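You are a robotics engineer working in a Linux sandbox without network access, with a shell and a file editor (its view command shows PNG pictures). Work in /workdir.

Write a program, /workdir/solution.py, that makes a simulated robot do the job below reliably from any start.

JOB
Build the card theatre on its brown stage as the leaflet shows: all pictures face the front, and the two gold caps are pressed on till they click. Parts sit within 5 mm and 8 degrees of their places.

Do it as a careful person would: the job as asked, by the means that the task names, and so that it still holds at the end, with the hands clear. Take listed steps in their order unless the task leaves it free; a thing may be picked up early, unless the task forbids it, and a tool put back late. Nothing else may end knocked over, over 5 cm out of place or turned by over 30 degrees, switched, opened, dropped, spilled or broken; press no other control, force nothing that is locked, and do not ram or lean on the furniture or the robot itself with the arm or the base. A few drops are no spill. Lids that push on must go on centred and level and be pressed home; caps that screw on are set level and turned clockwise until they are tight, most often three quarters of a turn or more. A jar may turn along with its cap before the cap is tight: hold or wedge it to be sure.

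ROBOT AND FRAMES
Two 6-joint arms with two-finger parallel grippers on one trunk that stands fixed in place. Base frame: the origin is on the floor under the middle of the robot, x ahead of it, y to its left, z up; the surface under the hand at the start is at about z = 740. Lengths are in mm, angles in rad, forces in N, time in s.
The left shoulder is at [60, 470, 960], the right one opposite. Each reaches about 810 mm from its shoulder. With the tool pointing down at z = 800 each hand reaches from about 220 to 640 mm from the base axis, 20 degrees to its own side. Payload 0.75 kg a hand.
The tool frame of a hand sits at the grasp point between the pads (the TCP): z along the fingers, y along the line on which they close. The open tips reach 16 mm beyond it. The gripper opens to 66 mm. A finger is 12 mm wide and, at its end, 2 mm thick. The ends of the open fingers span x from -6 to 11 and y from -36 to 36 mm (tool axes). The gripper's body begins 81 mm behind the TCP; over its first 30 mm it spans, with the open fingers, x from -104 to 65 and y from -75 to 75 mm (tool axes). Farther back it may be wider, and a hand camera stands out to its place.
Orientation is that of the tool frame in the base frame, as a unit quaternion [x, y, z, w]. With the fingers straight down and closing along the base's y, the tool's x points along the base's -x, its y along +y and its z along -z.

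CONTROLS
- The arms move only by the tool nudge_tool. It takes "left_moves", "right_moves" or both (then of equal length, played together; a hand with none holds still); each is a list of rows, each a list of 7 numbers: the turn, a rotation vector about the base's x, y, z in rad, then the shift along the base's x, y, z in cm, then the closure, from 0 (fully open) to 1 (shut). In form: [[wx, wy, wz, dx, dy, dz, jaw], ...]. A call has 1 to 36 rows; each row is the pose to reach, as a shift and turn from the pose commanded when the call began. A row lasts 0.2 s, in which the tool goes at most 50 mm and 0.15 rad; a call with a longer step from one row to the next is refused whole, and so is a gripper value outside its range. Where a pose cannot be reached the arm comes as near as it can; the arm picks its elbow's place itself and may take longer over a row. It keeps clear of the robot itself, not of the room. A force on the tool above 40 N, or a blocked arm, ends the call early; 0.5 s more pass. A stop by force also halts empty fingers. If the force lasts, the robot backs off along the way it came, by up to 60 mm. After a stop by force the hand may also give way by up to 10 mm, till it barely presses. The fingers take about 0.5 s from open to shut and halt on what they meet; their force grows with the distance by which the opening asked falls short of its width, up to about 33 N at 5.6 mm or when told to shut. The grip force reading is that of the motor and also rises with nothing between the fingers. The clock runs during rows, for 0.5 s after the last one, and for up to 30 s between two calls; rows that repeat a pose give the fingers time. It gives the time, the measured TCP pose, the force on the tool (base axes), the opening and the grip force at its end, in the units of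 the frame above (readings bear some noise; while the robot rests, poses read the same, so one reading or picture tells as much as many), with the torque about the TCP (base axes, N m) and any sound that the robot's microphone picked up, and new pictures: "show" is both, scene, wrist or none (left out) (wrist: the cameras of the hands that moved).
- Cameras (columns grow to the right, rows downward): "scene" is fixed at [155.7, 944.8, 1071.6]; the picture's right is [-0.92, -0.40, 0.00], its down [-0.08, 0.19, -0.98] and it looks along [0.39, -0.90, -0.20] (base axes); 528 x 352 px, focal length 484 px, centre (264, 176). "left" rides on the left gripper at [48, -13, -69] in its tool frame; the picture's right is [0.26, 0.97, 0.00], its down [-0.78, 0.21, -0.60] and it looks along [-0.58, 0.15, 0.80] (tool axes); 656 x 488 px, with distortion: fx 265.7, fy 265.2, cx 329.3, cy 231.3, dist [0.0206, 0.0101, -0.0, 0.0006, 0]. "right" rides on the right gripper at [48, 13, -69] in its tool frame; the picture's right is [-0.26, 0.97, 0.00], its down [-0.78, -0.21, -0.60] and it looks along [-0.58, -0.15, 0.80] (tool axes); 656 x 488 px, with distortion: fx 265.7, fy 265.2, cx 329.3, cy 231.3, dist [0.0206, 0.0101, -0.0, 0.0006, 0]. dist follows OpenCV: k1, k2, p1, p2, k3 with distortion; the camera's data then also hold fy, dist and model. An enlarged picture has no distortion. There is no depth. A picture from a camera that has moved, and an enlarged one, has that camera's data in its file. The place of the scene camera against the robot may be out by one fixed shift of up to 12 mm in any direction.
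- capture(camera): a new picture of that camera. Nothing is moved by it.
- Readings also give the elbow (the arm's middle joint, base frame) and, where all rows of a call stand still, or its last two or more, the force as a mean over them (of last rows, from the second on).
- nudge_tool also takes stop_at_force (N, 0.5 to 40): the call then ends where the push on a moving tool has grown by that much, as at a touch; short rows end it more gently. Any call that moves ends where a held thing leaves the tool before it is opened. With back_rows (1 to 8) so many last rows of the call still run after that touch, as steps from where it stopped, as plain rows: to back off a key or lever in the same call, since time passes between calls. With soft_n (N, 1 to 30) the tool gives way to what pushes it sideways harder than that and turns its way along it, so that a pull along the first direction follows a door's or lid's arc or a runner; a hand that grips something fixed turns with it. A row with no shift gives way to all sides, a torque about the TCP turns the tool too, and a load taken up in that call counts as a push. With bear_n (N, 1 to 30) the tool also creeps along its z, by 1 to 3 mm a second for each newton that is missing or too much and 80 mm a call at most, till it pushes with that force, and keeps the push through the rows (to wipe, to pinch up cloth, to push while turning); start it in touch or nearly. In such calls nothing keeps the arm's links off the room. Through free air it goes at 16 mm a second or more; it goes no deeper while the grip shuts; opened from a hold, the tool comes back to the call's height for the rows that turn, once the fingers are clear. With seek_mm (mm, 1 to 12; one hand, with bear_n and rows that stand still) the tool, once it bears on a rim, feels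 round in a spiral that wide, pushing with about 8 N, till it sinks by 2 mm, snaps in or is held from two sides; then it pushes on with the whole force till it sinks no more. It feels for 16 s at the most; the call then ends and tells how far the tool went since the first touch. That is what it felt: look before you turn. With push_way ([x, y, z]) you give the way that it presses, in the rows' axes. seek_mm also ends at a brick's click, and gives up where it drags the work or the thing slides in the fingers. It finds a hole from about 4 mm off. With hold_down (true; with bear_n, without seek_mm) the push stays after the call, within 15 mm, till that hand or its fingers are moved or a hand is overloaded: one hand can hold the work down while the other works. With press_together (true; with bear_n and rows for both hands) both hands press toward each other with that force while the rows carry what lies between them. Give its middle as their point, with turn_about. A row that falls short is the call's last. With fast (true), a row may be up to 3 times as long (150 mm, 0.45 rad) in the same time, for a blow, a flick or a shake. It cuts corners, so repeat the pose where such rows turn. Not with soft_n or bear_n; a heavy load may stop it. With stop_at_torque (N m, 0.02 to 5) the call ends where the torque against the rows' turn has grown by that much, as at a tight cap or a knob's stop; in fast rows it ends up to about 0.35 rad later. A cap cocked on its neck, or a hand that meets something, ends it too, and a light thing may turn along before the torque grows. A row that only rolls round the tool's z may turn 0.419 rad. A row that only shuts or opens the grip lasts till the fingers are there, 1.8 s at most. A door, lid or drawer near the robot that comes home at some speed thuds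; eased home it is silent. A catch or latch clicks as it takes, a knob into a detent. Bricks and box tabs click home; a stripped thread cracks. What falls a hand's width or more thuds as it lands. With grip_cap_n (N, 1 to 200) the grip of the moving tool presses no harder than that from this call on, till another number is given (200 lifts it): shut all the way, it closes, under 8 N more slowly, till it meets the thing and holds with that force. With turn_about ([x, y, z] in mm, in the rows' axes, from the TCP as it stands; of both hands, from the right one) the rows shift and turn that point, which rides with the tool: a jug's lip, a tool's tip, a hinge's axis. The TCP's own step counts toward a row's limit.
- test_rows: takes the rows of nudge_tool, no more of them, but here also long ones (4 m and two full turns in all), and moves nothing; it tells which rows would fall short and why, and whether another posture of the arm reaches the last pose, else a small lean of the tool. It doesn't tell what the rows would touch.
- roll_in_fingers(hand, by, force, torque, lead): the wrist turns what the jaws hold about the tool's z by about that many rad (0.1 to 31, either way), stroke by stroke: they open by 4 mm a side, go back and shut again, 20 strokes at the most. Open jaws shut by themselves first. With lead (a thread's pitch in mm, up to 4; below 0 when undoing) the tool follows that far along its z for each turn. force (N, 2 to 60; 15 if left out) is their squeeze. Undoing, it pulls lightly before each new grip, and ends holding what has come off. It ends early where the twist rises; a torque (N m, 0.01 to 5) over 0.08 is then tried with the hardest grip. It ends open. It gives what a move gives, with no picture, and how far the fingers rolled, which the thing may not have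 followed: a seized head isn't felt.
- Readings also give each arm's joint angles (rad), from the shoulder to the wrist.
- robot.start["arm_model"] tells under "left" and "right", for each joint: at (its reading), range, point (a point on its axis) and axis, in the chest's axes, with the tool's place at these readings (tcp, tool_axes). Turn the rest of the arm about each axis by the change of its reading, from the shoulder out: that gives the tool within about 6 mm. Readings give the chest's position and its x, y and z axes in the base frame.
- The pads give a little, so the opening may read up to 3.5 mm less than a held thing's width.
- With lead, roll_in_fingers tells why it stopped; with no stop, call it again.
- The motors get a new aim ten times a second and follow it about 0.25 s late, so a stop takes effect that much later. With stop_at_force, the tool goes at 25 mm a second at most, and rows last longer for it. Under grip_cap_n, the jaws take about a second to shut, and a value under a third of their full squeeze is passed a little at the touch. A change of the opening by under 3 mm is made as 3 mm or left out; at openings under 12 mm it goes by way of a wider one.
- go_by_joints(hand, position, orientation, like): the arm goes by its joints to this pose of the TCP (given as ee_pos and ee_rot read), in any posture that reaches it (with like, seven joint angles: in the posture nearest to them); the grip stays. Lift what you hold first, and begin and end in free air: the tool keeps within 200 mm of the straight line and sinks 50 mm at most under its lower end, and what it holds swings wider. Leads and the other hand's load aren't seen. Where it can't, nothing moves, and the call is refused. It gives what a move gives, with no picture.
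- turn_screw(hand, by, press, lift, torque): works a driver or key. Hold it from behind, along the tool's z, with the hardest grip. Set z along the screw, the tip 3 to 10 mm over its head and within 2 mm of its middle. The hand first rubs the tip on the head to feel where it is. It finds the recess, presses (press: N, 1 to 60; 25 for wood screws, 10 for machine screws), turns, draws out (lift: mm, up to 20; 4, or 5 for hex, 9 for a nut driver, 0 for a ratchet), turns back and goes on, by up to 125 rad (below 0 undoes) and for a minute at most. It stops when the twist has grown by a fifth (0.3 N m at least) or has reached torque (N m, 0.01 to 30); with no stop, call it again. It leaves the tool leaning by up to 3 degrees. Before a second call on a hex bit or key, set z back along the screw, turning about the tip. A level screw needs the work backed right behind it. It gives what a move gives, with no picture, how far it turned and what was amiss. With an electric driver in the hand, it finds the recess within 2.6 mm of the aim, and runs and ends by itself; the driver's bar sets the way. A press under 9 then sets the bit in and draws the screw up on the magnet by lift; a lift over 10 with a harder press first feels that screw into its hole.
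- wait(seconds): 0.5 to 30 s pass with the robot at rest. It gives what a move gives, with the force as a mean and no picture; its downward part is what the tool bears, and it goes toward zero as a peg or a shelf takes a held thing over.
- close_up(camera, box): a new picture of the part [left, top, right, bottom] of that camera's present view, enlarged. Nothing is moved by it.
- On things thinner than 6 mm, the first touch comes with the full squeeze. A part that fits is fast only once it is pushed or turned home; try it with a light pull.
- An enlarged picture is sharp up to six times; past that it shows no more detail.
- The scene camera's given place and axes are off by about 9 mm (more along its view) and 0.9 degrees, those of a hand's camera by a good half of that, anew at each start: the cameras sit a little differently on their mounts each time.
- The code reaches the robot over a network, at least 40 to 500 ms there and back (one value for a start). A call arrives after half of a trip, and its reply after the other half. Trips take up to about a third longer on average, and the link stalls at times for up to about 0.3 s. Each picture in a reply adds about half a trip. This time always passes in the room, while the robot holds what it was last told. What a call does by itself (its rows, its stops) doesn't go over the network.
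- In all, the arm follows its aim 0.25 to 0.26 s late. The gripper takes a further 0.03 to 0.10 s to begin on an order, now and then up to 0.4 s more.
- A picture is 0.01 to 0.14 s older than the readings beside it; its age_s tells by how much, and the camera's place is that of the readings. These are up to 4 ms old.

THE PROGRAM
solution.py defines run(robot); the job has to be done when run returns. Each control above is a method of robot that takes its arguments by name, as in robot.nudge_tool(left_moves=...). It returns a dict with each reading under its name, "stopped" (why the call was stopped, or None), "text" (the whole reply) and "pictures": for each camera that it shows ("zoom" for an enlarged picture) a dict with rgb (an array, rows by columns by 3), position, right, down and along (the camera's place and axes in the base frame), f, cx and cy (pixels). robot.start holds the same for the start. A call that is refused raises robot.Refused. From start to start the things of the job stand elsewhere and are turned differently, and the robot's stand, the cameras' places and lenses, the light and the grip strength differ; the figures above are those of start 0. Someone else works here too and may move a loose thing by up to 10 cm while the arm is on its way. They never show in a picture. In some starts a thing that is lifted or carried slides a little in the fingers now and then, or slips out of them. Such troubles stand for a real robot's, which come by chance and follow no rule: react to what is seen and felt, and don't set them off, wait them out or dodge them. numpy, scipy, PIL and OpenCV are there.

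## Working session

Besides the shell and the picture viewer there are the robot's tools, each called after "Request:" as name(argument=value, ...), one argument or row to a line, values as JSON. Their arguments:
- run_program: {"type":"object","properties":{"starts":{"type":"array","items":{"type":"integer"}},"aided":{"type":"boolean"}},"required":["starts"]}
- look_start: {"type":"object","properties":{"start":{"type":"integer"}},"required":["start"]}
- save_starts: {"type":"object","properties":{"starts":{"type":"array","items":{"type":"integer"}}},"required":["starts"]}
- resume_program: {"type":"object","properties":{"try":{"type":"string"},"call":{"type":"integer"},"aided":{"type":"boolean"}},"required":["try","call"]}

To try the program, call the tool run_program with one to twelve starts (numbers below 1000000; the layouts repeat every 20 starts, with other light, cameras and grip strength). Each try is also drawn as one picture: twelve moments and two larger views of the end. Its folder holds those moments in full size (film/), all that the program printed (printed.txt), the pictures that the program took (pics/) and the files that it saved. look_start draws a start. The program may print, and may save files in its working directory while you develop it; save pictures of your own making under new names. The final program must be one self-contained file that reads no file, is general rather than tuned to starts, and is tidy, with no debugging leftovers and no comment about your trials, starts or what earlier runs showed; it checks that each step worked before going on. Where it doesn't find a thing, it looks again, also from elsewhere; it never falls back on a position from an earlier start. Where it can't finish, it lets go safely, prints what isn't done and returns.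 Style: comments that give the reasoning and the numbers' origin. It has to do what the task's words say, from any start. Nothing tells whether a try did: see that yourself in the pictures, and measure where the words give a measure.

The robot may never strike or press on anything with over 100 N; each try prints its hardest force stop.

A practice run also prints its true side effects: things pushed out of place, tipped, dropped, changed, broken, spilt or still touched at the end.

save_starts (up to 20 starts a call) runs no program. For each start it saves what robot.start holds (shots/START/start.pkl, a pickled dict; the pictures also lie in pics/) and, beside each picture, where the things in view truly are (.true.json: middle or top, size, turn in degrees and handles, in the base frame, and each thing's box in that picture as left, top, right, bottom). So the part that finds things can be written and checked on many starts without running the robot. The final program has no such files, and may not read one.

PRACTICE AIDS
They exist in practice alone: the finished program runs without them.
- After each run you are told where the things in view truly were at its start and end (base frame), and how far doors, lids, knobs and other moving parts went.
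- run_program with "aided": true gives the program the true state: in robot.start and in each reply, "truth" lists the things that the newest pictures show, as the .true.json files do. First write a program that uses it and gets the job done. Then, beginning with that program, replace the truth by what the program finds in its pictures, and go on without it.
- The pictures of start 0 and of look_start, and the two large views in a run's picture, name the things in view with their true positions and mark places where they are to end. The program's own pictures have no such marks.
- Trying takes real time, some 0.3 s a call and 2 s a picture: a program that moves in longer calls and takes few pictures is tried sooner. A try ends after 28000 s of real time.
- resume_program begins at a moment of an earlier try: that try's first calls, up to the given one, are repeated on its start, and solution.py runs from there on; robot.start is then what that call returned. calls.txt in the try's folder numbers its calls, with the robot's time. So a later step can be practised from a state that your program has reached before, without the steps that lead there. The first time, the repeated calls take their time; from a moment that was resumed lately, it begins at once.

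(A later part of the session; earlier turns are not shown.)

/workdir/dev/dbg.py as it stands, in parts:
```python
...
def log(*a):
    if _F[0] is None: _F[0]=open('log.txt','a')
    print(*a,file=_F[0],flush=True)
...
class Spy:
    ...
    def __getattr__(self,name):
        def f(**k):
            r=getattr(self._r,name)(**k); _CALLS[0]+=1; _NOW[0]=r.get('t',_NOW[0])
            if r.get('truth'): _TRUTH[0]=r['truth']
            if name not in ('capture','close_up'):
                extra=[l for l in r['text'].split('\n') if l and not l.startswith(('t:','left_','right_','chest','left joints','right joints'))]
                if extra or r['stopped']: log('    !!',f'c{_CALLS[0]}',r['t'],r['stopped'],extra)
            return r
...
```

```bash
cd /workdir && for s in 3 2; do echo "--- $s"; grep -E "^==|SETBACK|BUILT|!!|Error|File" runs/026_start$s/log.txt | cut -c1-170; done
```

```text
--- 3
== right cap r t40 (1,6) a0 L0 c17 t28 real25
  BUILT right cap #6 ev0.20 18 0.29 [ 0.1 -0.6  6.6  0.   4.6 -0. ] c60
SETBACK the right cap isn't in its place c60 check < build < go < run < <module> < _run_code < _run_module_as_main
== right cap l t48 (-1,6) a0 L0 c69 t96 real89
SETBACK the right cap is no longer where it was c73 take < fetch < build < go < run < <module> < _run_code < _run_module_as_main
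== left cap l t16 (0,5) a0 L0 c82 t116 real104
    !! c108 155.6 None ['heard: snap']
  BUILT left cap #15 ev0.68 77 1.00 [ 0.1 -0.3  0.5 -0.1  1.8 -0. ] c113
== blue waves l t40 (2,22) a0 L3 c113 t161 real154
  BUILT blue waves #21 ev0.62 60 0.83 [-0.   0.6  0.2  0.1  0.6  0. ] c152
== teal waves r t32 (-13,24) a0 L38 > l t48 (22,31) a19 L17 c152 t220 real213
  BUILT teal waves #29 ev0.20 13 0.14 [-0.   0.6  2.2  0.  -1.5 -0. ] c209
SETBACK the teal waves isn't in its place c209 check < build < go < run < <module> < _run_code < _run_module_as_main
SETBACK the teal waves isn't to be seen c257 fetch < build < go < run < <module> < _run_code < _run_module_as_main
== boat r t40 (-2,58) a0 L36 c263 t387 real360
    !! c296 440.1 stopped in row 3 (right hand): the force on the tool passed its limit at 40 N (the readings are from after the stop); the commanded pose is now the meas
SETBACK the right arm was stopped: stopped in row 3 (right hand): the force on the tool passed its limit at 40 N (the readings are from after the stop); the commanded pos
    !! c297 441.4 None ['stops so far: 1, the hardest at 40 N']
    !! c298 442.5 None ['stops so far: 1, the hardest at 40 N']
    !! c299 443.4 None ['stops so far: 1, the hardest at 40 N']
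    !! c300 444.7 None ['stops so far: 1, the hardest at 40 N']
    !! c301 445.7 None ['stops so far: 1, the hardest at 40 N']
    !! c302 446.8 None ['stops so far: 1, the hardest at 40 N']
SETBACK no hand can bring the boat to its place c302 plan < plan < fetch < build < go < run < <module> < _run_code < _run_module_as_main
    !! c303 448.4 None ['stops so far: 1, the hardest at 40 N']
    !! c304 449.4 None ['stops so far: 1, the hardest at 40 N']
    !! c305 450.4 None ['stops so far: 1, the hardest at 40 N']
    !! c306 451.6 None ['stops so far: 1, the hardest at 40 N']
    !! c307 452.7 None ['stops so far: 1, the hardest at 40 N']
    !! c308 453.7 None ['stops so far: 1, the hardest at 40 N']
== frog r t48 (-3,38) a0 L12 c308 t454 real413
    !! c309 458.4 None ['stops so far: 1, the hardest at 40 N']
    !! c310 459.6 None ['stops so far: 1, the hardest at 40 N']
    !! c312 463.4 None ['stops so far: 1, the hardest at 40 N']
    !! c313 464.4 None ['stops so far: 1, the hardest at 40 N']
    !! c314 466.4 None ['stops so far: 1, the hardest at 40 N']
    !! c315 467.6 None ['stops so far: 1, the hardest at 40 N']
    !! c316 469.6 None ['stops so far: 1, the hardest at 40 N']
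    !! c317 475.0 None ['stops so far: 1, the hardest at 40 N']
    !! c318 476.6 None ['stops so far: 1, the hardest at 40 N']
    !! c319 477.6 None ['stops so far: 1, the hardest at 40 N']
    !! c320 478.8 None ['stops so far: 1, the hardest at 40 N']
    !! c322 480.7 None ['stops so far: 1, the hardest at 40 N']
    !! c324 482.3 None ['stops so far: 1, the hardest at 40 N']
    !! c325 483.2 None ['stops so far: 1, the hardest at 40 N']
    !! c326 484.3 None ['stops so far: 1, the hardest at 40 N']
    !! c327 485.7 None ['stops so far: 1, the hardest at 40 N']
    !! c328 487.1 None ['stops so far: 1, the hardest at 40 N']
    !! c331 489.2 None ['stops so far: 1, the hardest at 40 N']
    !! c332 491.9 None ['stops so far: 1, the hardest at 40 N']
    !! c333 493.2 None ['stops so far: 1, the hardest at 40 N']
    !! c336 495.3 None ['stops so far: 1, the hardest at 40 N']
    !! c337 496.5 None ['stops so far: 1, the hardest at 40 N']
    !! c338 498.2 None ['stops so far: 1, the hardest at 40 N']
    !! c339 499.2 None ['stops so far: 1, the hardest at 40 N']
    !! c340 500.6 None ['stops so far: 1, the hardest at 40 N']
    !! c341 501.6 None ['stops so far: 1, the hardest at 40 N']
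    !! c342 503.0 None ['stops so far: 1, the hardest at 40 N']
    !! c343 504.0 None ['stops so far: 1, the hardest at 40 N']
    !! c344 505.3 None ['stops so far: 1, the hardest at 40 N']
    !! c345 506.4 None ['stops so far: 1, the hardest at 40 N']
    !! c346 508.2 None ['stops so far: 1, the hardest at 40 N']
    !! c347 509.5 None ['stops so far: 1, the hardest at 40 N']
  BUILT frog #40 ev0.73 121 0.95 [-0.3  0.5 -0.3 -0.2 -0.1 -0.2] c348
== duck l t48 (-8,43) a0 L3 c348 t510 real466
    !! c349 514.4 None ['stops so far: 1, the hardest at 40 N']
    !! c350 515.7 None ['stops so far: 1, the hardest at 40 N']
    !! c352 518.7 None ['stops so far: 1, the hardest at 40 N']
    !! c353 519.7 None ['stops so far: 1, the hardest at 40 N']
    !! c354 520.7 None ['stops so far: 1, the hardest at 40 N']
    !! c355 521.7 None ['stops so far: 1, the hardest at 40 N']
    !! c356 523.7 None ['stops so far: 1, the hardest at 40 N']
    !! c357 524.7 None ['stops so far: 1, the hardest at 40 N']
    !! c358 525.9 None ['stops so far: 1, the hardest at 40 N']
    !! c359 526.9 None ['stops so far: 1, the hardest at 40 N']
    !! c360 527.9 None ['stops so far: 1, the hardest at 40 N']
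    !! c361 529.1 None ['stops so far: 1, the hardest at 40 N']
    !! c362 530.9 None ['stops so far: 1, the hardest at 40 N']
    !! c363 535.9 None ['stops so far: 1, the hardest at 40 N']
    !! c364 541.4 None ['stops so far: 1, the hardest at 40 N']
    !! c365 545.8 None ['stops so far: 1, the hardest at 40 N']
    !! c366 547.0 None ['stops so far: 1, the hardest at 40 N']
    !! c367 548.3 None ['stops so far: 1, the hardest at 40 N']
    !! c369 550.2 None ['stops so far: 1, the hardest at 40 N']
    !! c371 551.7 None ['stops so far: 1, the hardest at 40 N']
    !! c372 552.8 None ['stops so far: 1, the hardest at 40 N']
    !! c373 553.9 None ['stops so far: 1, the hardest at 40 N']
    !! c374 555.2 None ['stops so far: 1, the hardest at 40 N']
    !! c377 557.3 None ['stops so far: 1, the hardest at 40 N']
    !! c378 558.3 None ['stops so far: 1, the hardest at 40 N']
    !! c379 559.4 None ['stops so far: 1, the hardest at 40 N']
    !! c380 560.4 None ['stops so far: 1, the hardest at 40 N']
    !! c381 561.4 None ['stops so far: 1, the hardest at 40 N']
    !! c382 564.0 None ['stops so far: 1, the hardest at 40 N']
    !! c383 565.0 None ['stops so far: 1, the hardest at 40 N']
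    !! c384 566.0 None ['stops so far: 1, the hardest at 40 N']
    !! c385 567.0 None ['stops so far: 1, the hardest at 40 N']
    !! c386 568.3 None ['stops so far: 1, the hardest at 40 N']
    !! c389 570.6 None ['stops so far: 1, the hardest at 40 N']
    !! c390 571.9 None ['stops so far: 1, the hardest at 40 N']
    !! c393 574.0 None ['stops so far: 1, the hardest at 40 N']
    !! c394 576.7 None ['stops so far: 1, the hardest at 40 N']
    !! c395 577.7 None ['stops so far: 1, the hardest at 40 N']
    !! c396 579.0 None ['stops so far: 1, the hardest at 40 N']
    !! c399 581.2 None ['stops so far: 1, the hardest at 40 N']
    !! c400 582.4 None ['stops so far: 1, the hardest at 40 N']
    !! c401 583.6 None ['stops so far: 1, the hardest at 40 N']
    !! c402 584.6 None ['stops so far: 1, the hardest at 40 N']
    !! c403 585.8 None ['stops so far: 1, the hardest at 40 N']
    !! c404 587.0 None ['stops so far: 1, the hardest at 40 N']
    !! c405 588.2 None ['stops so far: 1, the hardest at 40 N']
    !! c406 590.0 None ['stops so far: 1, the hardest at 40 N']
    !! c407 591.3 None ['stops so far: 1, the hardest at 40 N']
  BUILT duck #47 ev0.77 93 0.98 [-0.4  0.4 -0.1  0.3  2.7  0.4] c408
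== left reeds l t24 (4,55) a0 L12 c408 t591 real543
    !! c409 597.4 None ['stops so far: 1, the hardest at 40 N']
    !! c410 598.7 None ['stops so far: 1, the hardest at 40 N']
    !! c412 602.4 None ['stops so far: 1, the hardest at 40 N']
    !! c413 604.4 None ['stops so far: 1, the hardest at 40 N']
    !! c414 605.4 None ['stops so far: 1, the hardest at 40 N']
    !! c415 606.4 None ['stops so far: 1, the hardest at 40 N']
    !! c416 607.4 None ['stops so far: 1, the hardest at 40 N']
    !! c417 608.4 None ['stops so far: 1, the hardest at 40 N']
    !! c418 609.6 None ['stops so far: 1, the hardest at 40 N']
    !! c419 611.4 None ['stops so far: 1, the hardest at 40 N']
    !! c420 615.9 None ['stops so far: 1, the hardest at 40 N']
    !! c421 620.4 None ['stops so far: 1, the hardest at 40 N']
    !! c422 624.9 None ['stops so far: 1, the hardest at 40 N']
    !! c423 625.9 None ['stops so far: 1, the hardest at 40 N']
    !! c424 627.2 None ['stops so far: 1, the hardest at 40 N']
    !! c426 629.1 None ['stops so far: 1, the hardest at 40 N']
    !! c428 632.0 None ['stops so far: 1, the hardest at 40 N']
    !! c429 633.0 None ['stops so far: 1, the hardest at 40 N']
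    !! c430 634.2 None ['stops so far: 1, the hardest at 40 N']
    !! c431 635.5 None ['stops so far: 1, the hardest at 40 N']
    !! c434 637.8 None ['stops so far: 1, the hardest at 40 N']
    !! c435 638.8 None ['stops so far: 1, the hardest at 40 N']
    !! c436 641.4 None ['stops so far: 1, the hardest at 40 N']
    !! c437 642.7 None ['stops so far: 1, the hardest at 40 N']
    !! c440 644.9 None ['stops so far: 1, the hardest at 40 N']
    !! c441 646.0 None ['stops so far: 1, the hardest at 40 N']
    !! c442 647.4 None ['stops so far: 1, the hardest at 40 N']
    !! c443 648.6 None ['stops so far: 1, the hardest at 40 N']
    !! c444 650.0 None ['stops so far: 1, the hardest at 40 N']
    !! c445 651.2 None ['stops so far: 1, the hardest at 40 N']
    !! c446 652.6 None ['stops so far: 1, the hardest at 40 N']
    !! c447 653.7 None ['stops so far: 1, the hardest at 40 N']
    !! c448 654.7 None ['stops so far: 1, the hardest at 40 N']
    !! c449 655.7 None ['stops so far: 1, the hardest at 40 N']
    !! c450 657.7 None ['stops so far: 1, the hardest at 40 N']
    !! c451 659.0 None ['stops so far: 1, the hardest at 40 N']
  BUILT left reeds #53 ev0.47 270 1.00 [ 0.   0.3  0.9  0.7  0.8 -0.1] c452
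== right reeds r t32 (10,58) a0 L20 c452 t659 real606
    !! c453 665.7 None ['stops so far: 1, the hardest at 40 N']
    !! c454 667.0 None ['stops so far: 1, the hardest at 40 N']
    !! c456 669.8 None ['stops so far: 1, the hardest at 40 N']
    !! c457 671.8 None ['stops so far: 1, the hardest at 40 N']
    !! c458 672.9 None ['stops so far: 1, the hardest at 40 N']
    !! c459 673.9 None ['stops so far: 1, the hardest at 40 N']
    !! c460 675.1 None ['stops so far: 1, the hardest at 40 N']
    !! c461 676.9 None ['stops so far: 1, the hardest at 40 N']
    !! c462 681.5 None ['stops so far: 1, the hardest at 40 N']
    !! c463 686.3 None ['stops so far: 1, the hardest at 40 N']
    !! c464 690.5 None ['stops so far: 1, the hardest at 40 N']
    !! c465 692.3 None ['stops so far: 1, the hardest at 40 N']
    !! c466 693.6 None ['stops so far: 1, the hardest at 40 N']
    !! c468 695.5 None ['stops so far: 1, the hardest at 40 N']
    !! c470 697.8 None ['stops so far: 1, the hardest at 40 N']
    !! c471 698.8 None ['stops so far: 1, the hardest at 40 N']
    !! c472 699.8 None ['stops so far: 1, the hardest at 40 N']
    !! c473 700.8 None ['stops so far: 1, the hardest at 40 N']
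    !! c474 701.9 None ['stops so far: 1, the hardest at 40 N']
    !! c475 703.3 None ['stops so far: 1, the hardest at 40 N']
    !! c476 704.6 None ['stops so far: 1, the hardest at 40 N']
    !! c479 707.6 None ['stops so far: 1, the hardest at 40 N']
    !! c480 708.6 None ['stops so far: 1, the hardest at 40 N']
    !! c481 709.6 None ['stops so far: 1, the hardest at 40 N']
    !! c482 710.6 None ['stops so far: 1, the hardest at 40 N']
    !! c483 711.6 None ['stops so far: 1, the hardest at 40 N']
    !! c484 714.2 None ['stops so far: 1, the hardest at 40 N']
    !! c485 715.5 None ['stops so far: 1, the hardest at 40 N']
    !! c488 719.2 None ['stops so far: 1, the hardest at 40 N']
    !! c489 720.4 None ['stops so far: 1, the hardest at 40 N']
    !! c490 722.2 None ['stops so far: 1, the hardest at 40 N']
    !! c491 723.2 None ['stops so far: 1, the hardest at 40 N']
    !! c492 725.0 None ['stops so far: 1, the hardest at 40 N']
    !! c493 726.2 None ['stops so far: 1, the hardest at 40 N']
    !! c494 727.8 None ['stops so far: 1, the hardest at 40 N']
    !! c495 728.8 None ['stops so far: 1, the hardest at 40 N']
    !! c496 730.0 None ['stops so far: 1, the hardest at 40 N']
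    !! c497 731.0 None ['stops so far: 1, the hardest at 40 N']
    !! c498 732.0 None ['stops so far: 1, the hardest at 40 N']
    !! c499 733.6 None ['stops so far: 1, the hardest at 40 N']
    !! c500 734.9 None ['stops so far: 1, the hardest at 40 N']
  BUILT right reeds #61 ev0.40 243 0.99 [-0.1 -0.2  0.6 -0.  -1.7 -0.1] c501
== autumn tree r t56 (-9,79) a0 L21 c501 t735 real686
    !! c502 741.6 None ['stops so far: 1, the hardest at 40 N']
    !! c503 742.9 None ['stops so far: 1, the hardest at 40 N']
    !! c505 746.0 None ['stops so far: 1, the hardest at 40 N']
    !! c506 746.9 None ['stops so far: 1, the hardest at 40 N']
    !! c507 748.9 None ['stops so far: 1, the hardest at 40 N']
    !! c508 749.9 None ['stops so far: 1, the hardest at 40 N']
    !! c509 751.0 None ['stops so far: 1, the hardest at 40 N']
    !! c510 752.2 None ['stops so far: 1, the hardest at 40 N']
    !! c511 754.0 None ['stops so far: 1, the hardest at 40 N']
    !! c512 759.3 None ['stops so far: 1, the hardest at 40 N']
    !! c513 761.7 None ['stops so far: 1, the hardest at 40 N']
    !! c514 762.7 None ['stops so far: 1, the hardest at 40 N']
    !! c515 764.0 None ['stops so far: 1, the hardest at 40 N']
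    !! c517 766.1 None ['stops so far: 1, the hardest at 40 N']
    !! c519 769.4 None ['stops so far: 1, the hardest at 40 N']
    !! c520 770.6 None ['stops so far: 1, the hardest at 40 N']
    !! c521 771.8 None ['stops so far: 1, the hardest at 40 N']
    !! c524 775.5 None ['stops so far: 1, the hardest at 40 N']
    !! c525 776.5 None ['stops so far: 1, the hardest at 40 N']
    !! c526 779.3 None ['stops so far: 1, the hardest at 40 N']
    !! c527 780.6 None ['stops so far: 1, the hardest at 40 N']
    !! c528 781.9 None ['stops so far: 1, the hardest at 40 N']
    !! c531 785.6 None ['stops so far: 1, the hardest at 40 N']
    !! c532 786.8 None ['stops so far: 1, the hardest at 40 N']
    !! c533 789.0 None ['stops so far: 1, the hardest at 40 N']
    !! c534 790.2 None ['stops so far: 1, the hardest at 40 N']
    !! c535 792.4 None ['stops so far: 1, the hardest at 40 N']
    !! c536 793.4 None ['stops so far: 1, the hardest at 40 N']
    !! c537 795.4 None ['stops so far: 1, the hardest at 40 N']
    !! c538 796.4 None ['stops so far: 1, the hardest at 40 N']
    !! c539 797.4 None ['stops so far: 1, the hardest at 40 N']
    !! c540 798.4 None ['stops so far: 1, the hardest at 40 N']
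< truncated lines 230-621 >
...at 40 N']
    !! c977 1341.0 None ['stops so far: 1, the hardest at 40 N']
== arch r t64 (-22,125) a16 L0 c977 t1341 real1667
    !! c978 1345.3 None ['stops so far: 1, the hardest at 40 N']
    !! c979 1346.6 None ['stops so far: 1, the hardest at 40 N']
    !! c981 1350.5 None ['stops so far: 1, the hardest at 40 N']
    !! c982 1352.1 None ['stops so far: 1, the hardest at 40 N']
    !! c983 1353.2 None ['stops so far: 1, the hardest at 40 N']
    !! c984 1354.1 None ['stops so far: 1, the hardest at 40 N']
    !! c985 1355.1 None ['stops so far: 1, the hardest at 40 N']
    !! c986 1356.1 None ['stops so far: 1, the hardest at 40 N']
    !! c987 1357.3 None ['stops so far: 1, the hardest at 40 N']
    !! c988 1359.7 None ['stops so far: 1, the hardest at 40 N']
    !! c989 1364.0 None ['stops so far: 1, the hardest at 40 N']
    !! c990 1371.0 None ['stops so far: 1, the hardest at 40 N']
    !! c991 1374.2 None ['stops so far: 1, the hardest at 40 N']
    !! c992 1375.6 None ['stops so far: 1, the hardest at 40 N']
    !! c993 1376.9 None ['stops so far: 1, the hardest at 40 N']
    !! c995 1378.9 None ['stops so far: 1, the hardest at 40 N']
    !! c997 1381.0 None ['stops so far: 1, the hardest at 40 N']
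    !! c998 1382.3 None ['stops so far: 1, the hardest at 40 N']
    !! c999 1383.6 None ['stops so far: 1, the hardest at 40 N']
    !! c1002 1386.3 None ['stops so far: 1, the hardest at 40 N']
    !! c1003 1387.2 None ['stops so far: 1, the hardest at 40 N']
    !! c1004 1389.8 None ['stops so far: 1, the hardest at 40 N']
    !! c1005 1391.0 None ['stops so far: 1, the hardest at 40 N']
    !! c1006 1392.2 None ['stops so far: 1, the hardest at 40 N']
    !! c1009 1395.0 None ['stops so far: 1, the hardest at 40 N']
    !! c1010 1396.3 None ['stops so far: 1, the hardest at 40 N']
    !! c1011 1398.2 None ['stops so far: 1, the hardest at 40 N']
    !! c1012 1399.2 None ['stops so far: 1, the hardest at 40 N']
    !! c1013 1400.6 None ['stops so far: 1, the hardest at 40 N']
    !! c1014 1401.8 None ['stops so far: 1, the hardest at 40 N']
  BUILT arch #124 ev0.76 813 1.00 [-0.6  0.   0.4  0.1 -1.4  0.1] c1015
== right rail r t56 (-3,23) a0 L0 c1015 t1402 real1739
    !! c1016 1408.2 None ['stops so far: 1, the hardest at 40 N']
    !! c1017 1409.5 None ['stops so far: 1, the hardest at 40 N']
    !! c1019 1412.5 None ['stops so far: 1, the hardest at 40 N']
    !! c1020 1413.9 None ['stops so far: 1, the hardest at 40 N']
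    !! c1021 1414.9 None ['stops so far: 1, the hardest at 40 N']
    !! c1022 1416.1 None ['stops so far: 1, the hardest at 40 N']
    !! c1023 1418.3 None ['stops so far: 1, the hardest at 40 N']
    !! c1024 1424.6 None ['stops so far: 1, the hardest at 40 N']
    !! c1025 1427.0 None ['stops so far: 1, the hardest at 40 N']
    !! c1026 1428.0 None ['stops so far: 1, the hardest at 40 N']
    !! c1027 1429.3 None ['stops so far: 1, the hardest at 40 N']
    !! c1029 1431.2 None ['stops so far: 1, the hardest at 40 N']
    !! c1031 1432.9 None ['stops so far: 1, the hardest at 40 N']
    !! c1032 1433.9 None ['stops so far: 1, the hardest at 40 N']
    !! c1033 1435.1 None ['stops so far: 1, the hardest at 40 N']
    !! c1034 1436.4 None ['stops so far: 1, the hardest at 40 N']
    !! c1037 1438.5 None ['stops so far: 1, the hardest at 40 N']
    !! c1038 1439.5 None ['stops so far: 1, the hardest at 40 N']
    !! c1039 1440.5 None ['stops so far: 1, the hardest at 40 N']
    !! c1040 1441.5 None ['stops so far: 1, the hardest at 40 N']
    !! c1041 1444.1 None ['stops so far: 1, the hardest at 40 N']
    !! c1042 1445.3 None ['stops so far: 1, the hardest at 40 N']
    !! c1043 1446.5 None ['stops so far: 1, the hardest at 40 N']
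    !! c1044 1447.5 None ['stops so far: 1, the hardest at 40 N']
    !! c1045 1448.8 None ['stops so far: 1, the hardest at 40 N']
    !! c1048 1451.3 None ['stops so far: 1, the hardest at 40 N']
    !! c1049 1452.6 None ['stops so far: 1, the hardest at 40 N']
    !! c1052 1454.8 None ['stops so far: 1, the hardest at 40 N']
    !! c1053 1455.8 None ['stops so far: 1, the hardest at 40 N']
    !! c1054 1456.8 None ['stops so far: 1, the hardest at 40 N']
    !! c1055 1457.8 None ['stops so far: 1, the hardest at 40 N']
    !! c1056 1460.4 None ['stops so far: 1, the hardest at 40 N']
    !! c1057 1461.5 None ['stops so far: 1, the hardest at 40 N']
    !! c1058 1462.5 None ['stops so far: 1, the hardest at 40 N']
    !! c1059 1463.5 None ['stops so far: 1, the hardest at 40 N']
    !! c1060 1464.8 None ['stops so far: 1, the hardest at 40 N']
    !! c1063 1466.8 None ['stops so far: 1, the hardest at 40 N']
    !! c1064 1468.0 None ['stops so far: 1, the hardest at 40 N']
    !! c1065 1469.2 None ['stops so far: 1, the hardest at 40 N']
    !! c1066 1470.5 None ['stops so far: 1, the hardest at 40 N']
  BUILT right rail #135 ev0.35 190 0.94 [-0.2  0.6  4.5  5.1  3.7  0.4] c1067
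== left rail l t40 (6,21) a0 L0 c1067 t1470 real1823
    !! c1068 1476.6 None ['stops so far: 1, the hardest at 40 N']
    !! c1069 1477.9 None ['stops so far: 1, the hardest at 40 N']
    !! c1071 1480.5 None ['stops so far: 1, the hardest at 40 N']
    !! c1072 1482.1 None ['stops so far: 1, the hardest at 40 N']
    !! c1073 1483.1 None ['stops so far: 1, the hardest at 40 N']
    !! c1074 1484.1 None ['stops so far: 1, the hardest at 40 N']
    !! c1075 1485.3 None ['stops so far: 1, the hardest at 40 N']
    !! c1076 1487.5 None ['stops so far: 1, the hardest at 40 N']
    !! c1077 1492.6 None ['stops so far: 1, the hardest at 40 N']
    !! c1078 1499.3 None ['stops so far: 1, the hardest at 40 N']
    !! c1079 1503.2 None ['stops so far: 1, the hardest at 40 N']
    !! c1080 1504.6 None ['stops so far: 1, the hardest at 40 N']
    !! c1081 1505.9 None ['stops so far: 1, the hardest at 40 N']
    !! c1083 1507.9 None ['stops so far: 1, the hardest at 40 N']
    !! c1085 1510.4 None ['stops so far: 1, the hardest at 40 N']
    !! c1086 1511.6 None ['stops so far: 1, the hardest at 40 N']
    !! c1087 1512.9 None ['stops so far: 1, the hardest at 40 N']
    !! c1090 1515.9 None ['stops so far: 1, the hardest at 40 N']
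    !! c1091 1517.1 None ['stops so far: 1, the hardest at 40 N']
    !! c1092 1518.1 None ['stops so far: 1, the hardest at 40 N']
    !! c1093 1520.7 None ['stops so far: 1, the hardest at 40 N']
    !! c1094 1521.7 None ['stops so far: 1, the hardest at 40 N']
    !! c1095 1522.7 None ['stops so far: 1, the hardest at 40 N']
    !! c1096 1523.7 None ['stops so far: 1, the hardest at 40 N']
    !! c1097 1525.0 None ['stops so far: 1, the hardest at 40 N']
    !! c1100 1527.9 None ['stops so far: 1, the hardest at 40 N']
    !! c1101 1529.6 None ['stops so far: 1, the hardest at 40 N']
    !! c1102 1531.0 None ['stops so far: 1, the hardest at 40 N']
    !! c1103 1532.3 None ['stops so far: 1, the hardest at 40 N']
  BUILT left rail #147 ev0.49 189 0.89 [-2.6 -0.3  4.4  0.1  3.6 -0.4] c1104
== purple bunting l t48 (33,33) a0 L19 c1104 t1532 real1891
    !! c1105 1540.1 None ['stops so far: 1, the hardest at 40 N']
    !! c1106 1541.4 None ['stops so far: 1, the hardest at 40 N']
    !! c1108 1544.5 None ['stops so far: 1, the hardest at 40 N']
    !! c1109 1545.9 None ['stops so far: 1, the hardest at 40 N']
    !! c1110 1546.9 None ['stops so far: 1, the hardest at 40 N']
    !! c1111 1547.9 None ['stops so far: 1, the hardest at 40 N']
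    !! c1112 1548.9 None ['stops so far: 1, the hardest at 40 N']
    !! c1113 1549.9 None ['stops so far: 1, the hardest at 40 N']
    !! c1114 1551.0 None ['stops so far: 1, the hardest at 40 N']
    !! c1115 1553.5 None ['stops so far: 1, the hardest at 40 N']
    !! c1116 1557.2 None ['stops so far: 1, the hardest at 40 N']
    !! c1117 1563.0 None ['stops so far: 1, the hardest at 40 N']
    !! c1118 1567.2 None ['stops so far: 1, the hardest at 40 N']
    !! c1119 1568.2 None ['stops so far: 1, the hardest at 40 N']
    !! c1120 1569.5 None ['stops so far: 1, the hardest at 40 N']
    !! c1122 1571.5 None ['stops so far: 1, the hardest at 40 N']
    !! c1124 1573.4 None ['stops so far: 1, the hardest at 40 N']
    !! c1125 1575.5 None ['stops so far: 1, the hardest at 40 N']
    !! c1126 1576.8 None ['stops so far: 1, the hardest at 40 N']
    !! c1129 1580.7 None ['stops so far: 1, the hardest at 40 N']
    !! c1130 1582.0 None ['stops so far: 1, the hardest at 40 N']
    !! c1133 1584.2 None ['stops so far: 1, the hardest at 40 N']
    !! c1134 1585.4 None ['stops so far: 1, the hardest at 40 N']
    !! c1135 1587.0 None ['stops so far: 1, the hardest at 40 N']
    !! c1136 1588.3 None ['stops so far: 1, the hardest at 40 N']
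  BUILT purple bunting #155 ev0.58 481 0.97 [-5.9 -1.3 -1.6 -0.2  0.  -0.1] c1137
== cream bunting r t40 (-14,26) a0 L28 > l t56 (9,25) ainf L3 c1137 t1588 real1939
    !! c1138 1594.5 None ['stops so far: 1, the hardest at 40 N']
    !! c1139 1595.8 None ['stops so far: 1, the hardest at 40 N']
    !! c1141 1599.1 None ['stops so far: 1, the hardest at 40 N']
    !! c1142 1600.1 None ['stops so far: 1, the hardest at 40 N']
    !! c1143 1601.9 None ['stops so far: 1, the hardest at 40 N']
    !! c1144 1602.9 None ['stops so far: 1, the hardest at 40 N']
    !! c1145 1603.9 None ['stops so far: 1, the hardest at 40 N']
    !! c1146 1604.9 None ['stops so far: 1, the hardest at 40 N']
    !! c1147 1605.9 None ['stops so far: 1, the hardest at 40 N']
    !! c1148 1606.9 None ['stops so far: 1, the hardest at 40 N']
    !! c1149 1609.1 None ['stops so far: 1, the hardest at 40 N']
    !! c1150 1613.6 None ['stops so far: 1, the hardest at 40 N']
    !! c1151 1620.1 None ['stops so far: 1, the hardest at 40 N']
    !! c1152 1623.5 None ['stops so far: 1, the hardest at 40 N']
    !! c1153 1625.8 None ['stops so far: 1, the hardest at 40 N']
    !! c1154 1627.0 None ['stops so far: 1, the hardest at 40 N']
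    !! c1156 1629.0 None ['stops so far: 1, the hardest at 40 N']
    !! c1158 1634.3 None ['stops so far: 1, the hardest at 40 N']
    !! c1159 1636.9 None ['stops so far: 1, the hardest at 40 N']
    !! c1160 1638.1 None ['stops so far: 1, the hardest at 40 N']
    !! c1161 1639.2 None ['stops so far: 1, the hardest at 40 N']
    !! c1162 1641.8 None ['stops so far: 1, the hardest at 40 N']
    !! c1163 1645.8 None ['stops so far: 1, the hardest at 40 N']
    !! c1164 1650.2 None ['stops so far: 1, the hardest at 40 N']
    !! c1165 1654.2 None ['stops so far: 1, the hardest at 40 N']
    !! c1166 1655.4 None ['stops so far: 1, the hardest at 40 N']
    !! c1167 1656.7 None ['stops so far: 1, the hardest at 40 N']
    !! c1169 1659.2 None ['stops so far: 1, the hardest at 40 N']
    !! c1171 1661.0 None ['stops so far: 1, the hardest at 40 N']
    !! c1172 1662.1 None ['stops so far: 1, the hardest at 40 N']
    !! c1173 1663.1 None ['stops so far: 1, the hardest at 40 N']
    !! c1174 1665.3 None ['stops so far: 1, the hardest at 40 N']
    !! c1175 1666.5 None ['stops so far: 1, the hardest at 40 N']
    !! c1178 1670.5 None ['stops so far: 1, the hardest at 40 N']
    !! c1179 1671.8 None ['stops so far: 1, the hardest at 40 N']
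    !! c1182 1674.1 None ['stops so far: 1, the hardest at 40 N']
    !! c1183 1675.4 None ['stops so far: 1, the hardest at 40 N']
    !! c1184 1677.2 None ['stops so far: 1, the hardest at 40 N']
    !! c1185 1678.5 None ['stops so far: 1, the hardest at 40 N']
  BUILT cream bunting #167 ev0.70 376 0.76 [-7.7 -0.4 -0.2 -0.1  4.  -0.1] c1186
    !! c1187 1683.1 None ['stops so far: 1, the hardest at 40 N']
    !! c1188 1684.8 None ['stops so far: 1, the hardest at 40 N']
    !! c1189 1685.8 None ['stops so far: 1, the hardest at 40 N']
    !! c1190 1687.0 None ['stops so far: 1, the hardest at 40 N']
    !! c1192 1688.9 None ['stops so far: 1, the hardest at 40 N']
    !! c1193 1690.7 None ['stops so far: 1, the hardest at 40 N']
    !! c1194 1691.7 None ['stops so far: 1, the hardest at 40 N']
    !! c1195 1692.7 None ['stops so far: 1, the hardest at 40 N']
    !! c1196 1693.9 None ['stops so far: 1, the hardest at 40 N']
    !! c1197 1695.2 None ['stops so far: 1, the hardest at 40 N']
    !! c1199 1697.0 None ['stops so far: 1, the hardest at 40 N']
    !! c1200 1699.0 None ['stops so far: 1, the hardest at 40 N']
    !! c1201 1700.3 None ['stops so far: 1, the hardest at 40 N']
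    !! c1203 1705.7 None ['stops so far: 1, the hardest at 40 N']
    !! c1204 1709.2 None ['stops so far: 1, the hardest at 40 N']
--- 2
== right cap r t16 (0,5) a0 L0 c26 t40 real37
    !! c57 81.0 None ['heard: snap']
  BUILT right cap #6 ev0.66 79 1.00 [ 0.   0.1  0.4  0.4  2.6 -0. ] c62
== left cap r t40 (0,6) a0 L0 c65 t90 real85
SETBACK there is no view of the left cap c78 viewpoint < watch < carry < build < go < run < <module> < _run_code < _run_module_as_main
SETBACK there is no view of the left cap c85 viewpoint < watch < carry < build < go < run < <module> < _run_code < _run_module_as_main
== blue waves l t32 (1,23) a0 L31 > r t56 (-22,23) ainf L0 c92 t128 real120
  BUILT blue waves #15 ev0.67 74 0.80 [-0.  -0.4  0.1  0.   0.5 -0.1] c151
== teal waves r t32 (-11,26) a0 L21 c151 t224 real217
  BUILT teal waves #21 ev0.73 79 0.90 [-0.  -0.7  0.2 -0.1 -0.4 -0. ] c193
== boat r t40 (1,55) a0 L23 c193 t292 real282
  BUILT boat #27 ev0.61 124 0.95 [ 0.3 -0.   0.1 -0.7 -0.7 -0.3] c235
== frog r t56 (-2,39) a0 L0 c235 t357 real340
  BUILT frog #32 ev0.69 117 0.94 [-0.4  0.4 -0.1 -0.1 -0.2 -0.6] c267
== duck l t40 (5,36) a0 L24 > r t48 (-8,50) a12 L6 c267 t404 real387
  BUILT duck #39 ev0.68 93 0.97 [-0.4  0.9  0.6 -0.2 -0.4 -0.3] c329
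== left reeds l t32 (10,61) a0 L22 c329 t500 real472
  BUILT left reeds #44 ev0.46 270 1.00 [-0.1  0.5  0.8  0.3  1.8  0.1] c378
== right reeds r t24 (-2,51) a0 L11 c378 t572 real537
  BUILT right reeds #49 ev0.49 246 1.00 [-0.   0.3  0.4  0.1  0.2  0. ] c416
== autumn tree r t56 (-3,79) a0 L13 c416 t634 real600
  BUILT autumn tree #54 ev0.77 211 1.00 [-0.1  0.  -0.  -0.1  0.   0.1] c453
== blossom tree l t56 (6,88) a0 L28 c453 t692 real658
  BUILT blossom tree #59 ev0.80 216 1.00 [-0.3  0.9 -0.  -0.   0.8  0.2] c495
== backdrop l t64 (22,125) a16 L36 > r t56 (-49,122) ainf L17 c495 t756 real724
  BUILT backdrop #69 ev0.61 411 0.91 [-0.  -0.   0.1  0.  -2.7 -0. ] c646
== arch r t56 (-27,122) a21 L0 c646 t961 real996
  BUILT arch #74 ev0.64 824 0.99 [-0.3 -0.1  0.2  0.  -2.1 -0. ] c688
== right rail r t40 (1,21) a0 L0 c688 t1027 real1059
  BUILT right rail #84 ev0.85 192 0.95 [-5.2  0.4  1.5  4.3 -0.1  0.3] c721
== left rail l t56 (36,23) a0 L0 c721 t1076 real1112
  BUILT left rail #95 ev0.92 214 0.99 [-6.  -1.6 -0.6  0.1 -0.  -0.3] c753
== purple bunting l t40 (14,26) a3 Linf > r t64 (-52,31) ainf L13 c753 t1133 real1170
  BUILT purple bunting #109 ev0.74 464 1.00 [-5.8  0.7 -0.7  0.1 -0.1  0.1] c806
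== cream bunting r t48 (-40,30) a3 L2 c806 t1228 real1255
  BUILT cream bunting #118 ev0.83 392 0.78 [-7.6  0.2  0.8  0.5  3.5  0.3] c839
```

```bash
cd /workdir && sed -i "s/'left joints','right joints'))\]/'left joints','right joints','stops so far'))]/" dev/dbg.py && grep -c "stops so far" dev/dbg.py; for s in 18 15 3 2; do sed -i "/None \['stops so far[^']*'\]$/d" runs/026_start$s/log.txt; done
cat > dev/sum.sh <<'E'
#!/bin/bash
# dev/sum.sh RUNNO : compact summary of the logs
for d in /workdir/runs/$1_start*; do echo "--- $(basename $d)"; grep -E "SETBACK|!!|Error|File" $d/log.txt | grep -v "heard: snap'\]" | cut -c1-${2:-150} | head -${3:-14}; done
E
chmod +x dev/sum.sh; sed -n 1,75p runs/026_start15/log.txt | cut -c1-200 | grep -v "loc . OK"
```

```text
1
      rack left rail no 0.59 35 0.74 [  0.  272.1   4.2] [ 0.1  3.8 -0. ]
      rack left reeds FOUND 0.33 138 0.93 [-55.  211.9   4. ] [0.1 0.1 0. ]
      rack blossom tree FOUND 0.78 123 0.95 [-55.  312.1   4.1] [-0.1 -1.3  0. ]
      rack duck FOUND 0.58 60 0.81 [-109.9  206.4    4. ] [ 0.  -0.2  0.1]
      rack blue waves no 0.12 48 0.59 [-110.1  318.3    3.9] [-0.   0.7 -0. ]
      rack backdrop FOUND 0.40 185 0.97 [110.1 273.7   4.4] [ 0.2  0.9 -0.1]
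      rack purple bunting FOUND 0.44 100 0.98 [ 55.1 272.6   4.3] [ 0.2 -0.  -0.1]
      rack right rail no 0.59 31 1.00 [  0.  272.2   4.2] [ 0.   3.8 -0. ]
      rack right rail no 0.52 27 0.59 [   0.  -271.7    4.2] [-0.   3.8  0. ]
      rack right reeds FOUND 0.38 161 0.93 [ -55.  -211.4    4.1] [-0.2  0.3  0. ]
      rack autumn tree FOUND 0.65 129 0.98 [ -54.9 -311.7    4. ] [-0.  -1.4  0. ]
      rack frog FOUND 0.60 67 0.85 [-110.  -291.6    4. ] [ 0.   0.2 -0. ]
      rack boat FOUND 0.42 53 0.88 [-110.  -352.1    4.1] [-0.   0.1  0. ]
      rack teal waves FOUND 0.40 68 0.92 [-110.1 -211.3    4. ] [-0.   0.4  0. ]
      rack arch FOUND 0.40 258 1.00 [ 110.  -272.1    4.4] [-0.2  3.3 -0. ]
      rack cream bunting FOUND 0.21 76 0.84 [  55.1 -272.     4.3] [-0.2  0.1  0.1]
      rack left rail no 0.52 26 1.00 [   0.  -271.7    4.2] [-0.   3.8  0. ]
      rack left rail FOUND 0.80 77 0.93 [  0.  271.7   4.2] [-0.   4.   0.1]
      rack right rail FOUND 0.92 79 0.95 [  -0.  -271.8    4.3] [-0.   4.8  0. ]
      rack blue waves no 0.11 45 0.57 [-110.2  316.8    4. ] [-0.   0.2  0. ]
      rack blue waves no 0.12 48 0.62 [-110.1  317.8    4. ] [-0.   0.1 -0. ]
['right cap', 'left cap', 'blue waves']
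   cap #2 ev0.00 30 0.88 [-126.   82.    0.] [ 0.9  2.  -0. ]
   cap #3 ev0.00 25 0.69 [-128.  -80.    0.] [ 2.8 -3.1 -0. ]
== right cap r t32 (0,6) a0 L0 c53 t79 real67
   cap #4 ev0.00 46 0.75 [-125.2  -83.1   -0. ] [ 0.4 -0.5 -0.1]
     steer r True 0  [ 0.1  0.7  0.2 -0.3 -0.1  0.2] s499 c58 t91 gap 35.9 F [1.5, 1.9, 3.1]
     steer r True 1  [-0.4 -0.1 -0.4  0.1 -0.1  0.2] s497 c60 t93 gap 35.9 F [0.5, 3.3, 2.0]
     jaw r 0 [ 0.2 -0.7 -0.5  0.2  0.2 -0.3] c61 t95 gap 17.2 F [0.1, 0.4, 2.5]
     jaw l 66.0 [ 0.6 -0.2  0.2  0.  -0.3 -0.1] c65 t104 gap 65.9 F [0.5, 5.4, 2.0]
      stage [(338, 0.75), (211, 0.45)] [0.18, -0.01, -0.05]
   held #6 ev0.84 16 1.00 chg [ 0.   0.1 -1.2  0.  -0.1 -0. ] off [-0.7  0.4 26.6 -0.7  0.4 26.6] rot [-0.1  0.1  0.1] c69 t108 gap 17.2 F [-5.2, -7.6, 1.8]
     steer r True 1 [ 0.4  1.3 16.7  0.4  1.3 16.7] [ 0.3  1.2  0.7  0.2 -0.1 -0.1] s575 c71 t112 gap 17.2 F [-8.8, -11.8, 1.5]
   held #7 ev0.72 42 0.91 chg [-0.5 -0.1  3.1 -0.   8.1  0. ] off [ 1.6 -0.   4.8  1.6 -0.   4.8] rot [0.2 7.9 0.3] c75 t114 gap 17.2 F [-0.3, -1.0, 2.7]
     steer r True 5 [0.1 0.8 4.4 0.1 0.8 4.4] [ 0.1  0.7  1.4  0.1 -0.1 -0.1] s560 c80 t121 gap 17.2 F [4.4, 9.1, -3.1]
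     steer r True 0 [ 0.9  0.2 -3.3  0.9  0.2 -3.3] [ 0.8  0.1  1.7  0.2 -0.1 -0.1] s559 c81 t124 gap 17.2 F [-5.4, -8.2, 3.4]
     steer r True 0 [ 0.9  0.2 -3.3  0.9  0.2 -3.3] [ 0.8  0.1  0.7  0.2 -0.1 -0.1] s559 c81 t124 gap 17.2 F [-5.4, -8.2, 3.4]
    !! c82 126.2 stopped in row 7 (right hand): the force on the tool passed its limit at 40 N (the readings are from after the stop); the commanded pose is now the measured one ['heard: snap', 'stops
     jaw r 36.0 [ 0.2 -0.2  0.2 -0.1 -0.  -0.1] c84 t128 gap 36.3 F [-3.1, -3.9, 0.5]
  BUILT right cap #8 ev0.48 58 0.85 [ 0.1  1.   0.7  0.2  4.3 -0. ] c87
   cap #9 ev0.00 12 0.44 [ 0.  22.  18.8] [ 4.1 -0.1  0. ]
   cap #10 ev0.00 28 0.90 [-128.   82.    0.] [ 3.   2.1 -0. ]
== left cap l t8 (0,5) a0 L0 c90 t137 real121
   cap #11 ev0.00 42 0.79 [-125.    84.1   -0. ] [ 0.1  0.1 -0.1]
     steer l True 1  [ 0.3  0.6 -0.3  0.   0.1  0.3] s490 c96 t149 gap 35.9 F [-5.4, 6.1, 2.1]
     steer l True 2  [-0.1  0.5  0.7  0.1  0.2  0.2] s489 c99 t153 gap 35.9 F [-5.5, 6.6, 1.5]
     jaw l 0 [-0.  -1.3  0.2 -0.3  0.1 -0. ] c100 t154 gap 17.2 F [-3.3, 3.6, 3.1]
     jaw r 66.0 [ 0.8  1.   0.7  0.2 -0.2 -0.1] c104 t164 gap 65.9 F [-1.4, -5.7, 0.8]
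      stage [(499, 0.88), (477, 0.83)] [1.14, 0.42, -0.09]
```

```bash
cd /workdir && ls runs/026_start15/pics | head -20; cat dev/off.py dev/ov.py; ls runs/026_start15/ov | head -5
```

```text
000_left.json
000_left.png
000_right.json
000_right.png
000_scene.json
000_scene.png
007_left.json
007_left.png
010_right.json
010_right.png
014_left.json
014_left.png
018_right.json
018_right.png
022_left.json
022_left.png
025_right.json
025_right.png
029_left.json
029_left.png
exec(open('/workdir/dev/lib.py').read())
exec(open('/workdir/dev/dbg.py').read())
log=print
def overlay(*a): return ''
class NoRobot: start=None
def ck(run,pat): return restore(NoRobot,sorted(glob.glob(f'/workdir/runs/{run}/ck_*{pat}*'))[-1])
import sys,glob,cv2,numpy as np,os
# ov.py run which(0|1|b) cols scale n n n
run=glob.glob(f'/workdir/runs/{sys.argv[1]}*')[0]; w=sys.argv[2]; cols=int(sys.argv[3]); sc=float(sys.argv[4]); ims=[]
for n in sys.argv[5:]:
    im=cv2.imread(glob.glob(f'{run}/ov/{int(n):03d}_*')[0])
    parts=[im[:,i:i+984] for i in range(0,im.shape[1],984)]
    for p in (parts if w=='b' else [parts[min(int(w),len(parts)-1)]]):
        p=cv2.resize(p,None,fx=sc,fy=sc,interpolation=cv2.INTER_AREA); cv2.putText(p,n,(4,18),0,.6,(0,0,255),2); ims.append(p)
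while len(ims)%cols: ims.append(0*ims[0])
if os.path.exists('/tmp/a.png'): os.remove('/tmp/a.png')
cv2.imwrite('/tmp/a.png',np.vstack([np.hstack(ims[i:i+cols]) for i in range(0,len(ims),cols)]))
001_loc.jpg
002_cap.jpg
003_cap.jpg
004_cap.jpg
005_loc.jpg
```

```bash
cd /workdir && awk '/^== right cap/,/^== left cap/' runs/026_start3/log.txt | cut -c1-200 | grep -v "loc . OK"; awk '/^== teal/,/^== boat/' runs/026_start3/log.txt | cut -c1-200 | grep -v "loc . OK" | grep -v rack
```

```text
== right cap r t40 (1,6) a0 L0 c17 t28 real25
   cap #3 ev0.00 37 0.57 [-125.5  -83.3   -0. ] [-0.6 -0.4 -0.1]
     steer r True 2  [ 0.7 -1.4 -1.1  0.   0.3 -0.2] s476 c23 t36 gap 36.0 F [3.8, 5.0, -5.6]
     steer r True 1  [ 0.2  0.6  0.1  0.2 -0.2  0. ] s477 c25 t38 gap 36.0 F [0.7, 0.8, 3.1]
     jaw r 0 [-0.8  0.7 -0.7  0.2  0.2  0.2] c26 t39 gap 16.7 F [-0.1, 0.0, 0.9]
     jaw l 66.0 [ 0.2 -0.3  0.   0.  -0.1 -0.1] c30 t47 gap 66.0 F [-1.7, 6.8, 1.4]
      stage [(536, 0.88), (319, 0.64)] [0.6, 0.29, 0.03]
   held #4 ev0.87 14 1.00 chg [ -1.8   0.1  -3.2   0.1 -12.   -0. ] off [ 0.6 -0.2 30.1  0.6 -0.2 30.1] rot [  3.3 -11.3  -0.1] c34 t50 gap 16.7 F [-4.9, -6.6, 1.3]
     steer r True 0 [ 0.6  0.7 17.4  0.6  0.7 17.4] [ 0.6  0.6  1.4  0.1 -0.1  0.2] s585 c35 t53 gap 16.7 F [-10.4, -10.4, 1.6]
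   held #5 ev0.83 34 0.81 chg [ 1.5 -0.1  2.5  0.  12.6 -0. ] off [ 0.1 -1.9  4.8  0.1 -1.9  4.8] rot [-3.6 12.1 -0.1] c39 t56 gap 16.6 F [0.0, -0.7, 2.8]
     steer r True 1 [-0.7 -0.6  1.9 -0.7 -0.6  1.9] [-0.6 -0.5 -1.  -0.1  0.3  0. ] s551 c40 t58 gap 16.6 F [9.1, 9.6, -4.9]
     steer r False 1 [2.  3.3 0.8 2.  3.3 0.8] [ 1.8  3.1  5.7  0.6 -0.6  0.1] s553 c42 t62 gap 16.6 F [1.9, 2.0, 6.4]
     steer r True 4 [0.7 0.1 3.9 0.7 0.1 3.9] [ 0.7 -0.   0.9  0.6  0.1 -0.6] s552 c46 t66 gap 16.6 F [-4.4, -6.5, 1.9]
     steer r False 1 [2.2 2.8 0.5 2.2 2.8 0.5] [ 2.   2.6  5.5  0.4 -0.5  0.3] s553 c48 t70 gap 16.6 F [-1.0, -2.3, 6.5]
     steer r True 4 [-0.7 -0.3  3.4 -0.7 -0.3  3.4] [-0.7 -0.3  0.4  0.2  0.1 -0.3] s551 c52 t74 gap 16.6 F [-7.4, -9.1, 2.7]
     steer r False 1 [2.4 2.2 0.6 2.4 2.2 0.6] [ 2.3  2.   5.5  0.4 -0.6  0.4] s552 c54 t77 gap 16.6 F [1.8, 2.9, 7.4]
     jaw r 36.0 [-2.2  3.   0.5  0.2 -0.   0.3] c57 t82 gap 35.5 F [0.0, 1.6, -1.2]
  BUILT right cap #6 ev0.20 18 0.29 [ 0.1 -0.6  6.6  0.   4.6 -0. ] c60
SETBACK the right cap isn't in its place c60 check < build < go < run < <module> < _run_code < _run_module_as_main
   cap #7 ev0.00 14 0.45 [-56. -28.  10.] [3.9 2.1 0. ]
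   cap #8 ev0.00 35 0.92 [-128.   80.    0.] [ 3.  4. -0.]
== right cap l t48 (-1,6) a0 L0 c69 t96 real89
SETBACK the right cap is no longer where it was c73 take < fetch < build < go < run < <module> < _run_code < _run_module_as_main
   cap #10 ev0.00 40 0.98 [-104.  126.    0.] [ 1.7  1.3 -0. ]
   cap #11 ev0.00 14 0.45 [-2.  24.  18.8] [ 4.4 -0.7  0. ]
== left cap l t16 (0,5) a0 L0 c82 t116 real104
== teal waves r t32 (-13,24) a0 L38 > l t48 (22,31) a19 L17 c152 t220 real213
   stand teal waves #23 ev0.37 45 0.88 [ 0.   0.  -0.   0.   0.2 -0. ]
     steer r True 1  [ 0.8 -0.2 -0.2 -0.2  0.   0.2] s457 c157 t233 gap 14.6 F [0.0, 0.5, -4.7]
     steer r True 1  [ 0.7  0.1 -0.1  0.  -0.1 -0.1] s455 c159 t236 gap 14.6 F [5.1, 1.8, -3.0]
     jaw r 0 [-0.3  0.5  0.   0.2 -0.1  0.2] c160 t237 gap 1.8 F [6.1, 2.3, -0.4]
     jaw l 66.0 [ 0.7  0.1  0.5 -0.  -0.2  0.2] c165 t254 gap 66.0 F [-0.1, -0.8, 1.4]
      stage [(375, 0.78), (440, 0.87)] [0.98, -0.1, 0.47]
   held #24 ev0.84 113 0.93 chg [ 0.4 -0.1  0.5 -0.5  3.8  0.1] off [-243.3  -33.9  111.7 -243.3  -33.7  116.6] rot [-3.7 -0.3  0. ] c169 t257 gap 1.8 F [-3.8, -4.5, 0.0]
     steer l True 2  [-0.6  0.4 -0.8 -0.3  0.1 -0.2] s439 c172 t264 gap 21.1 F [1.0, -0.8, 2.3]
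     steer l True 0  [ 0.4 -0.7 -0.1 -0.3  0.4  0.1] s450 c173 t266 gap 21.1 F [-6.7, 5.6, 0.2]
     jaw l 0 [ 1.  -0.6  0.5  0.  -0.4  0.1] c174 t267 gap 1.6 F [-4.1, 4.2, 0.6]
     jaw r 21.0 [-0.7 -0.7 -0.2 -0.2  0.3  0. ] c175 t269 gap 20.8 F [-5.4, -6.3, -0.6]
     jaw r 66.0 [ 0.8  0.6  0.4  0.4 -0.1 -0.3] c180 t285 gap 66.0 F [-4.3, -6.3, 1.5]
      stage [(153, 0.87), (624, 0.85)] [0.46, -0.16, 0.25]
   held #25 ev0.70 114 0.90 chg [ 0.6  0.9  0.9 -0.1  3.8 -0.7] off [ 2.7  3.2 25.   5.2  3.3 20.5] rot [  3.7 -16.6   1.4] c184 t289 gap 1.6 F [-11.6, 3.9, 2.0]
     steer l True 1 [ 0.9 -0.2 15.4  0.8 -0.2 15.8] [ 0.9  0.1 -0.5 -0.3  0.  -0. ] s594 c186 t291 gap 1.6 F [1.7, -0.1, 1.6]
   held #26 ev0.73 113 0.90 chg [-0.6  0.6 -0.   0.2 -0.3  0.2] off [-0.1 -0.2  7.8 -0.4 -0.2  8.2] rot [ -0.2 -16.2  -0.2] c190 t294 gap 1.6 F [2.7, -0.2, 2.1]
     steer l True 2 [-2.4  1.1  3.2 -2.6  1.1  3.1] [-0.4 -0.1  0.2  0.1  0.1 -0.1] s591 c192 t297 gap 1.6 F [-5.1, 1.5, -0.2]
     steer l True 1 [-0.4 -0.6 -4.9 -0.4 -0.6 -5.1] [-0.4 -0.7  0.1  0.1  0.1  0.1] s594 c194 t301 gap 1.6 F [3.4, -2.2, 4.0]
     steer l True 0 [-0.4 -0.6 -4.9 -0.4 -0.6 -5.1] [-0.4 -0.7 -1.3  0.1  0.1  0.1] s594 c194 t301 gap 1.6 F [3.4, -2.2, 4.0]
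   held #27 ev0.69 61 0.85 chg [ 0.4 -0.2  0.3 -0.3 -0.3  0.5] off [ 0.3 -0.2 -5.   0.4 -0.2 -4.7] rot [ -0.1 -16.4   0.1] c197 t302 gap 1.6 F [2.8, -1.1, 2.1]
     jaw l 8.25 [ 0.2 -0.1  0.7  0.  -0.1 -0. ] c199 t305 gap 9.2 F [-15.2, 5.9, 4.1]
     jaw l 13.5 [ 0.  -0.2  0.8 -0.1  0.1  0.2] c201 t308 gap 13.2 F [12.9, -5.2, -4.8]
     jaw l 18 [-0.4  0.3 -0.6 -0.2  0.3  0.6] c203 t311 gap 18.2 F [16.9, -7.5, -4.9]
     steer l True 2  [-0.4  1.   0.   0.1  0.3 -0.1] s591 c206 t315 gap 18.2 F [-6.7, 2.8, 2.0]
  BUILT teal waves #29 ev0.20 13 0.14 [-0.   0.6  2.2  0.  -1.5 -0. ] c209
SETBACK the teal waves isn't in its place c209 check < build < go < run < <module> < _run_code < _run_module_as_main
SETBACK the teal waves isn't to be seen c257 fetch < build < go < run < <module> < _run_code < _run_module_as_main
== boat r t40 (-2,58) a0 L36 c263 t387 real360
```

```bash
cd /workdir && python3 dev/ov.py 026_start3 b 3 0.5 4 5 6 27 29
```

```text
(no output)
```

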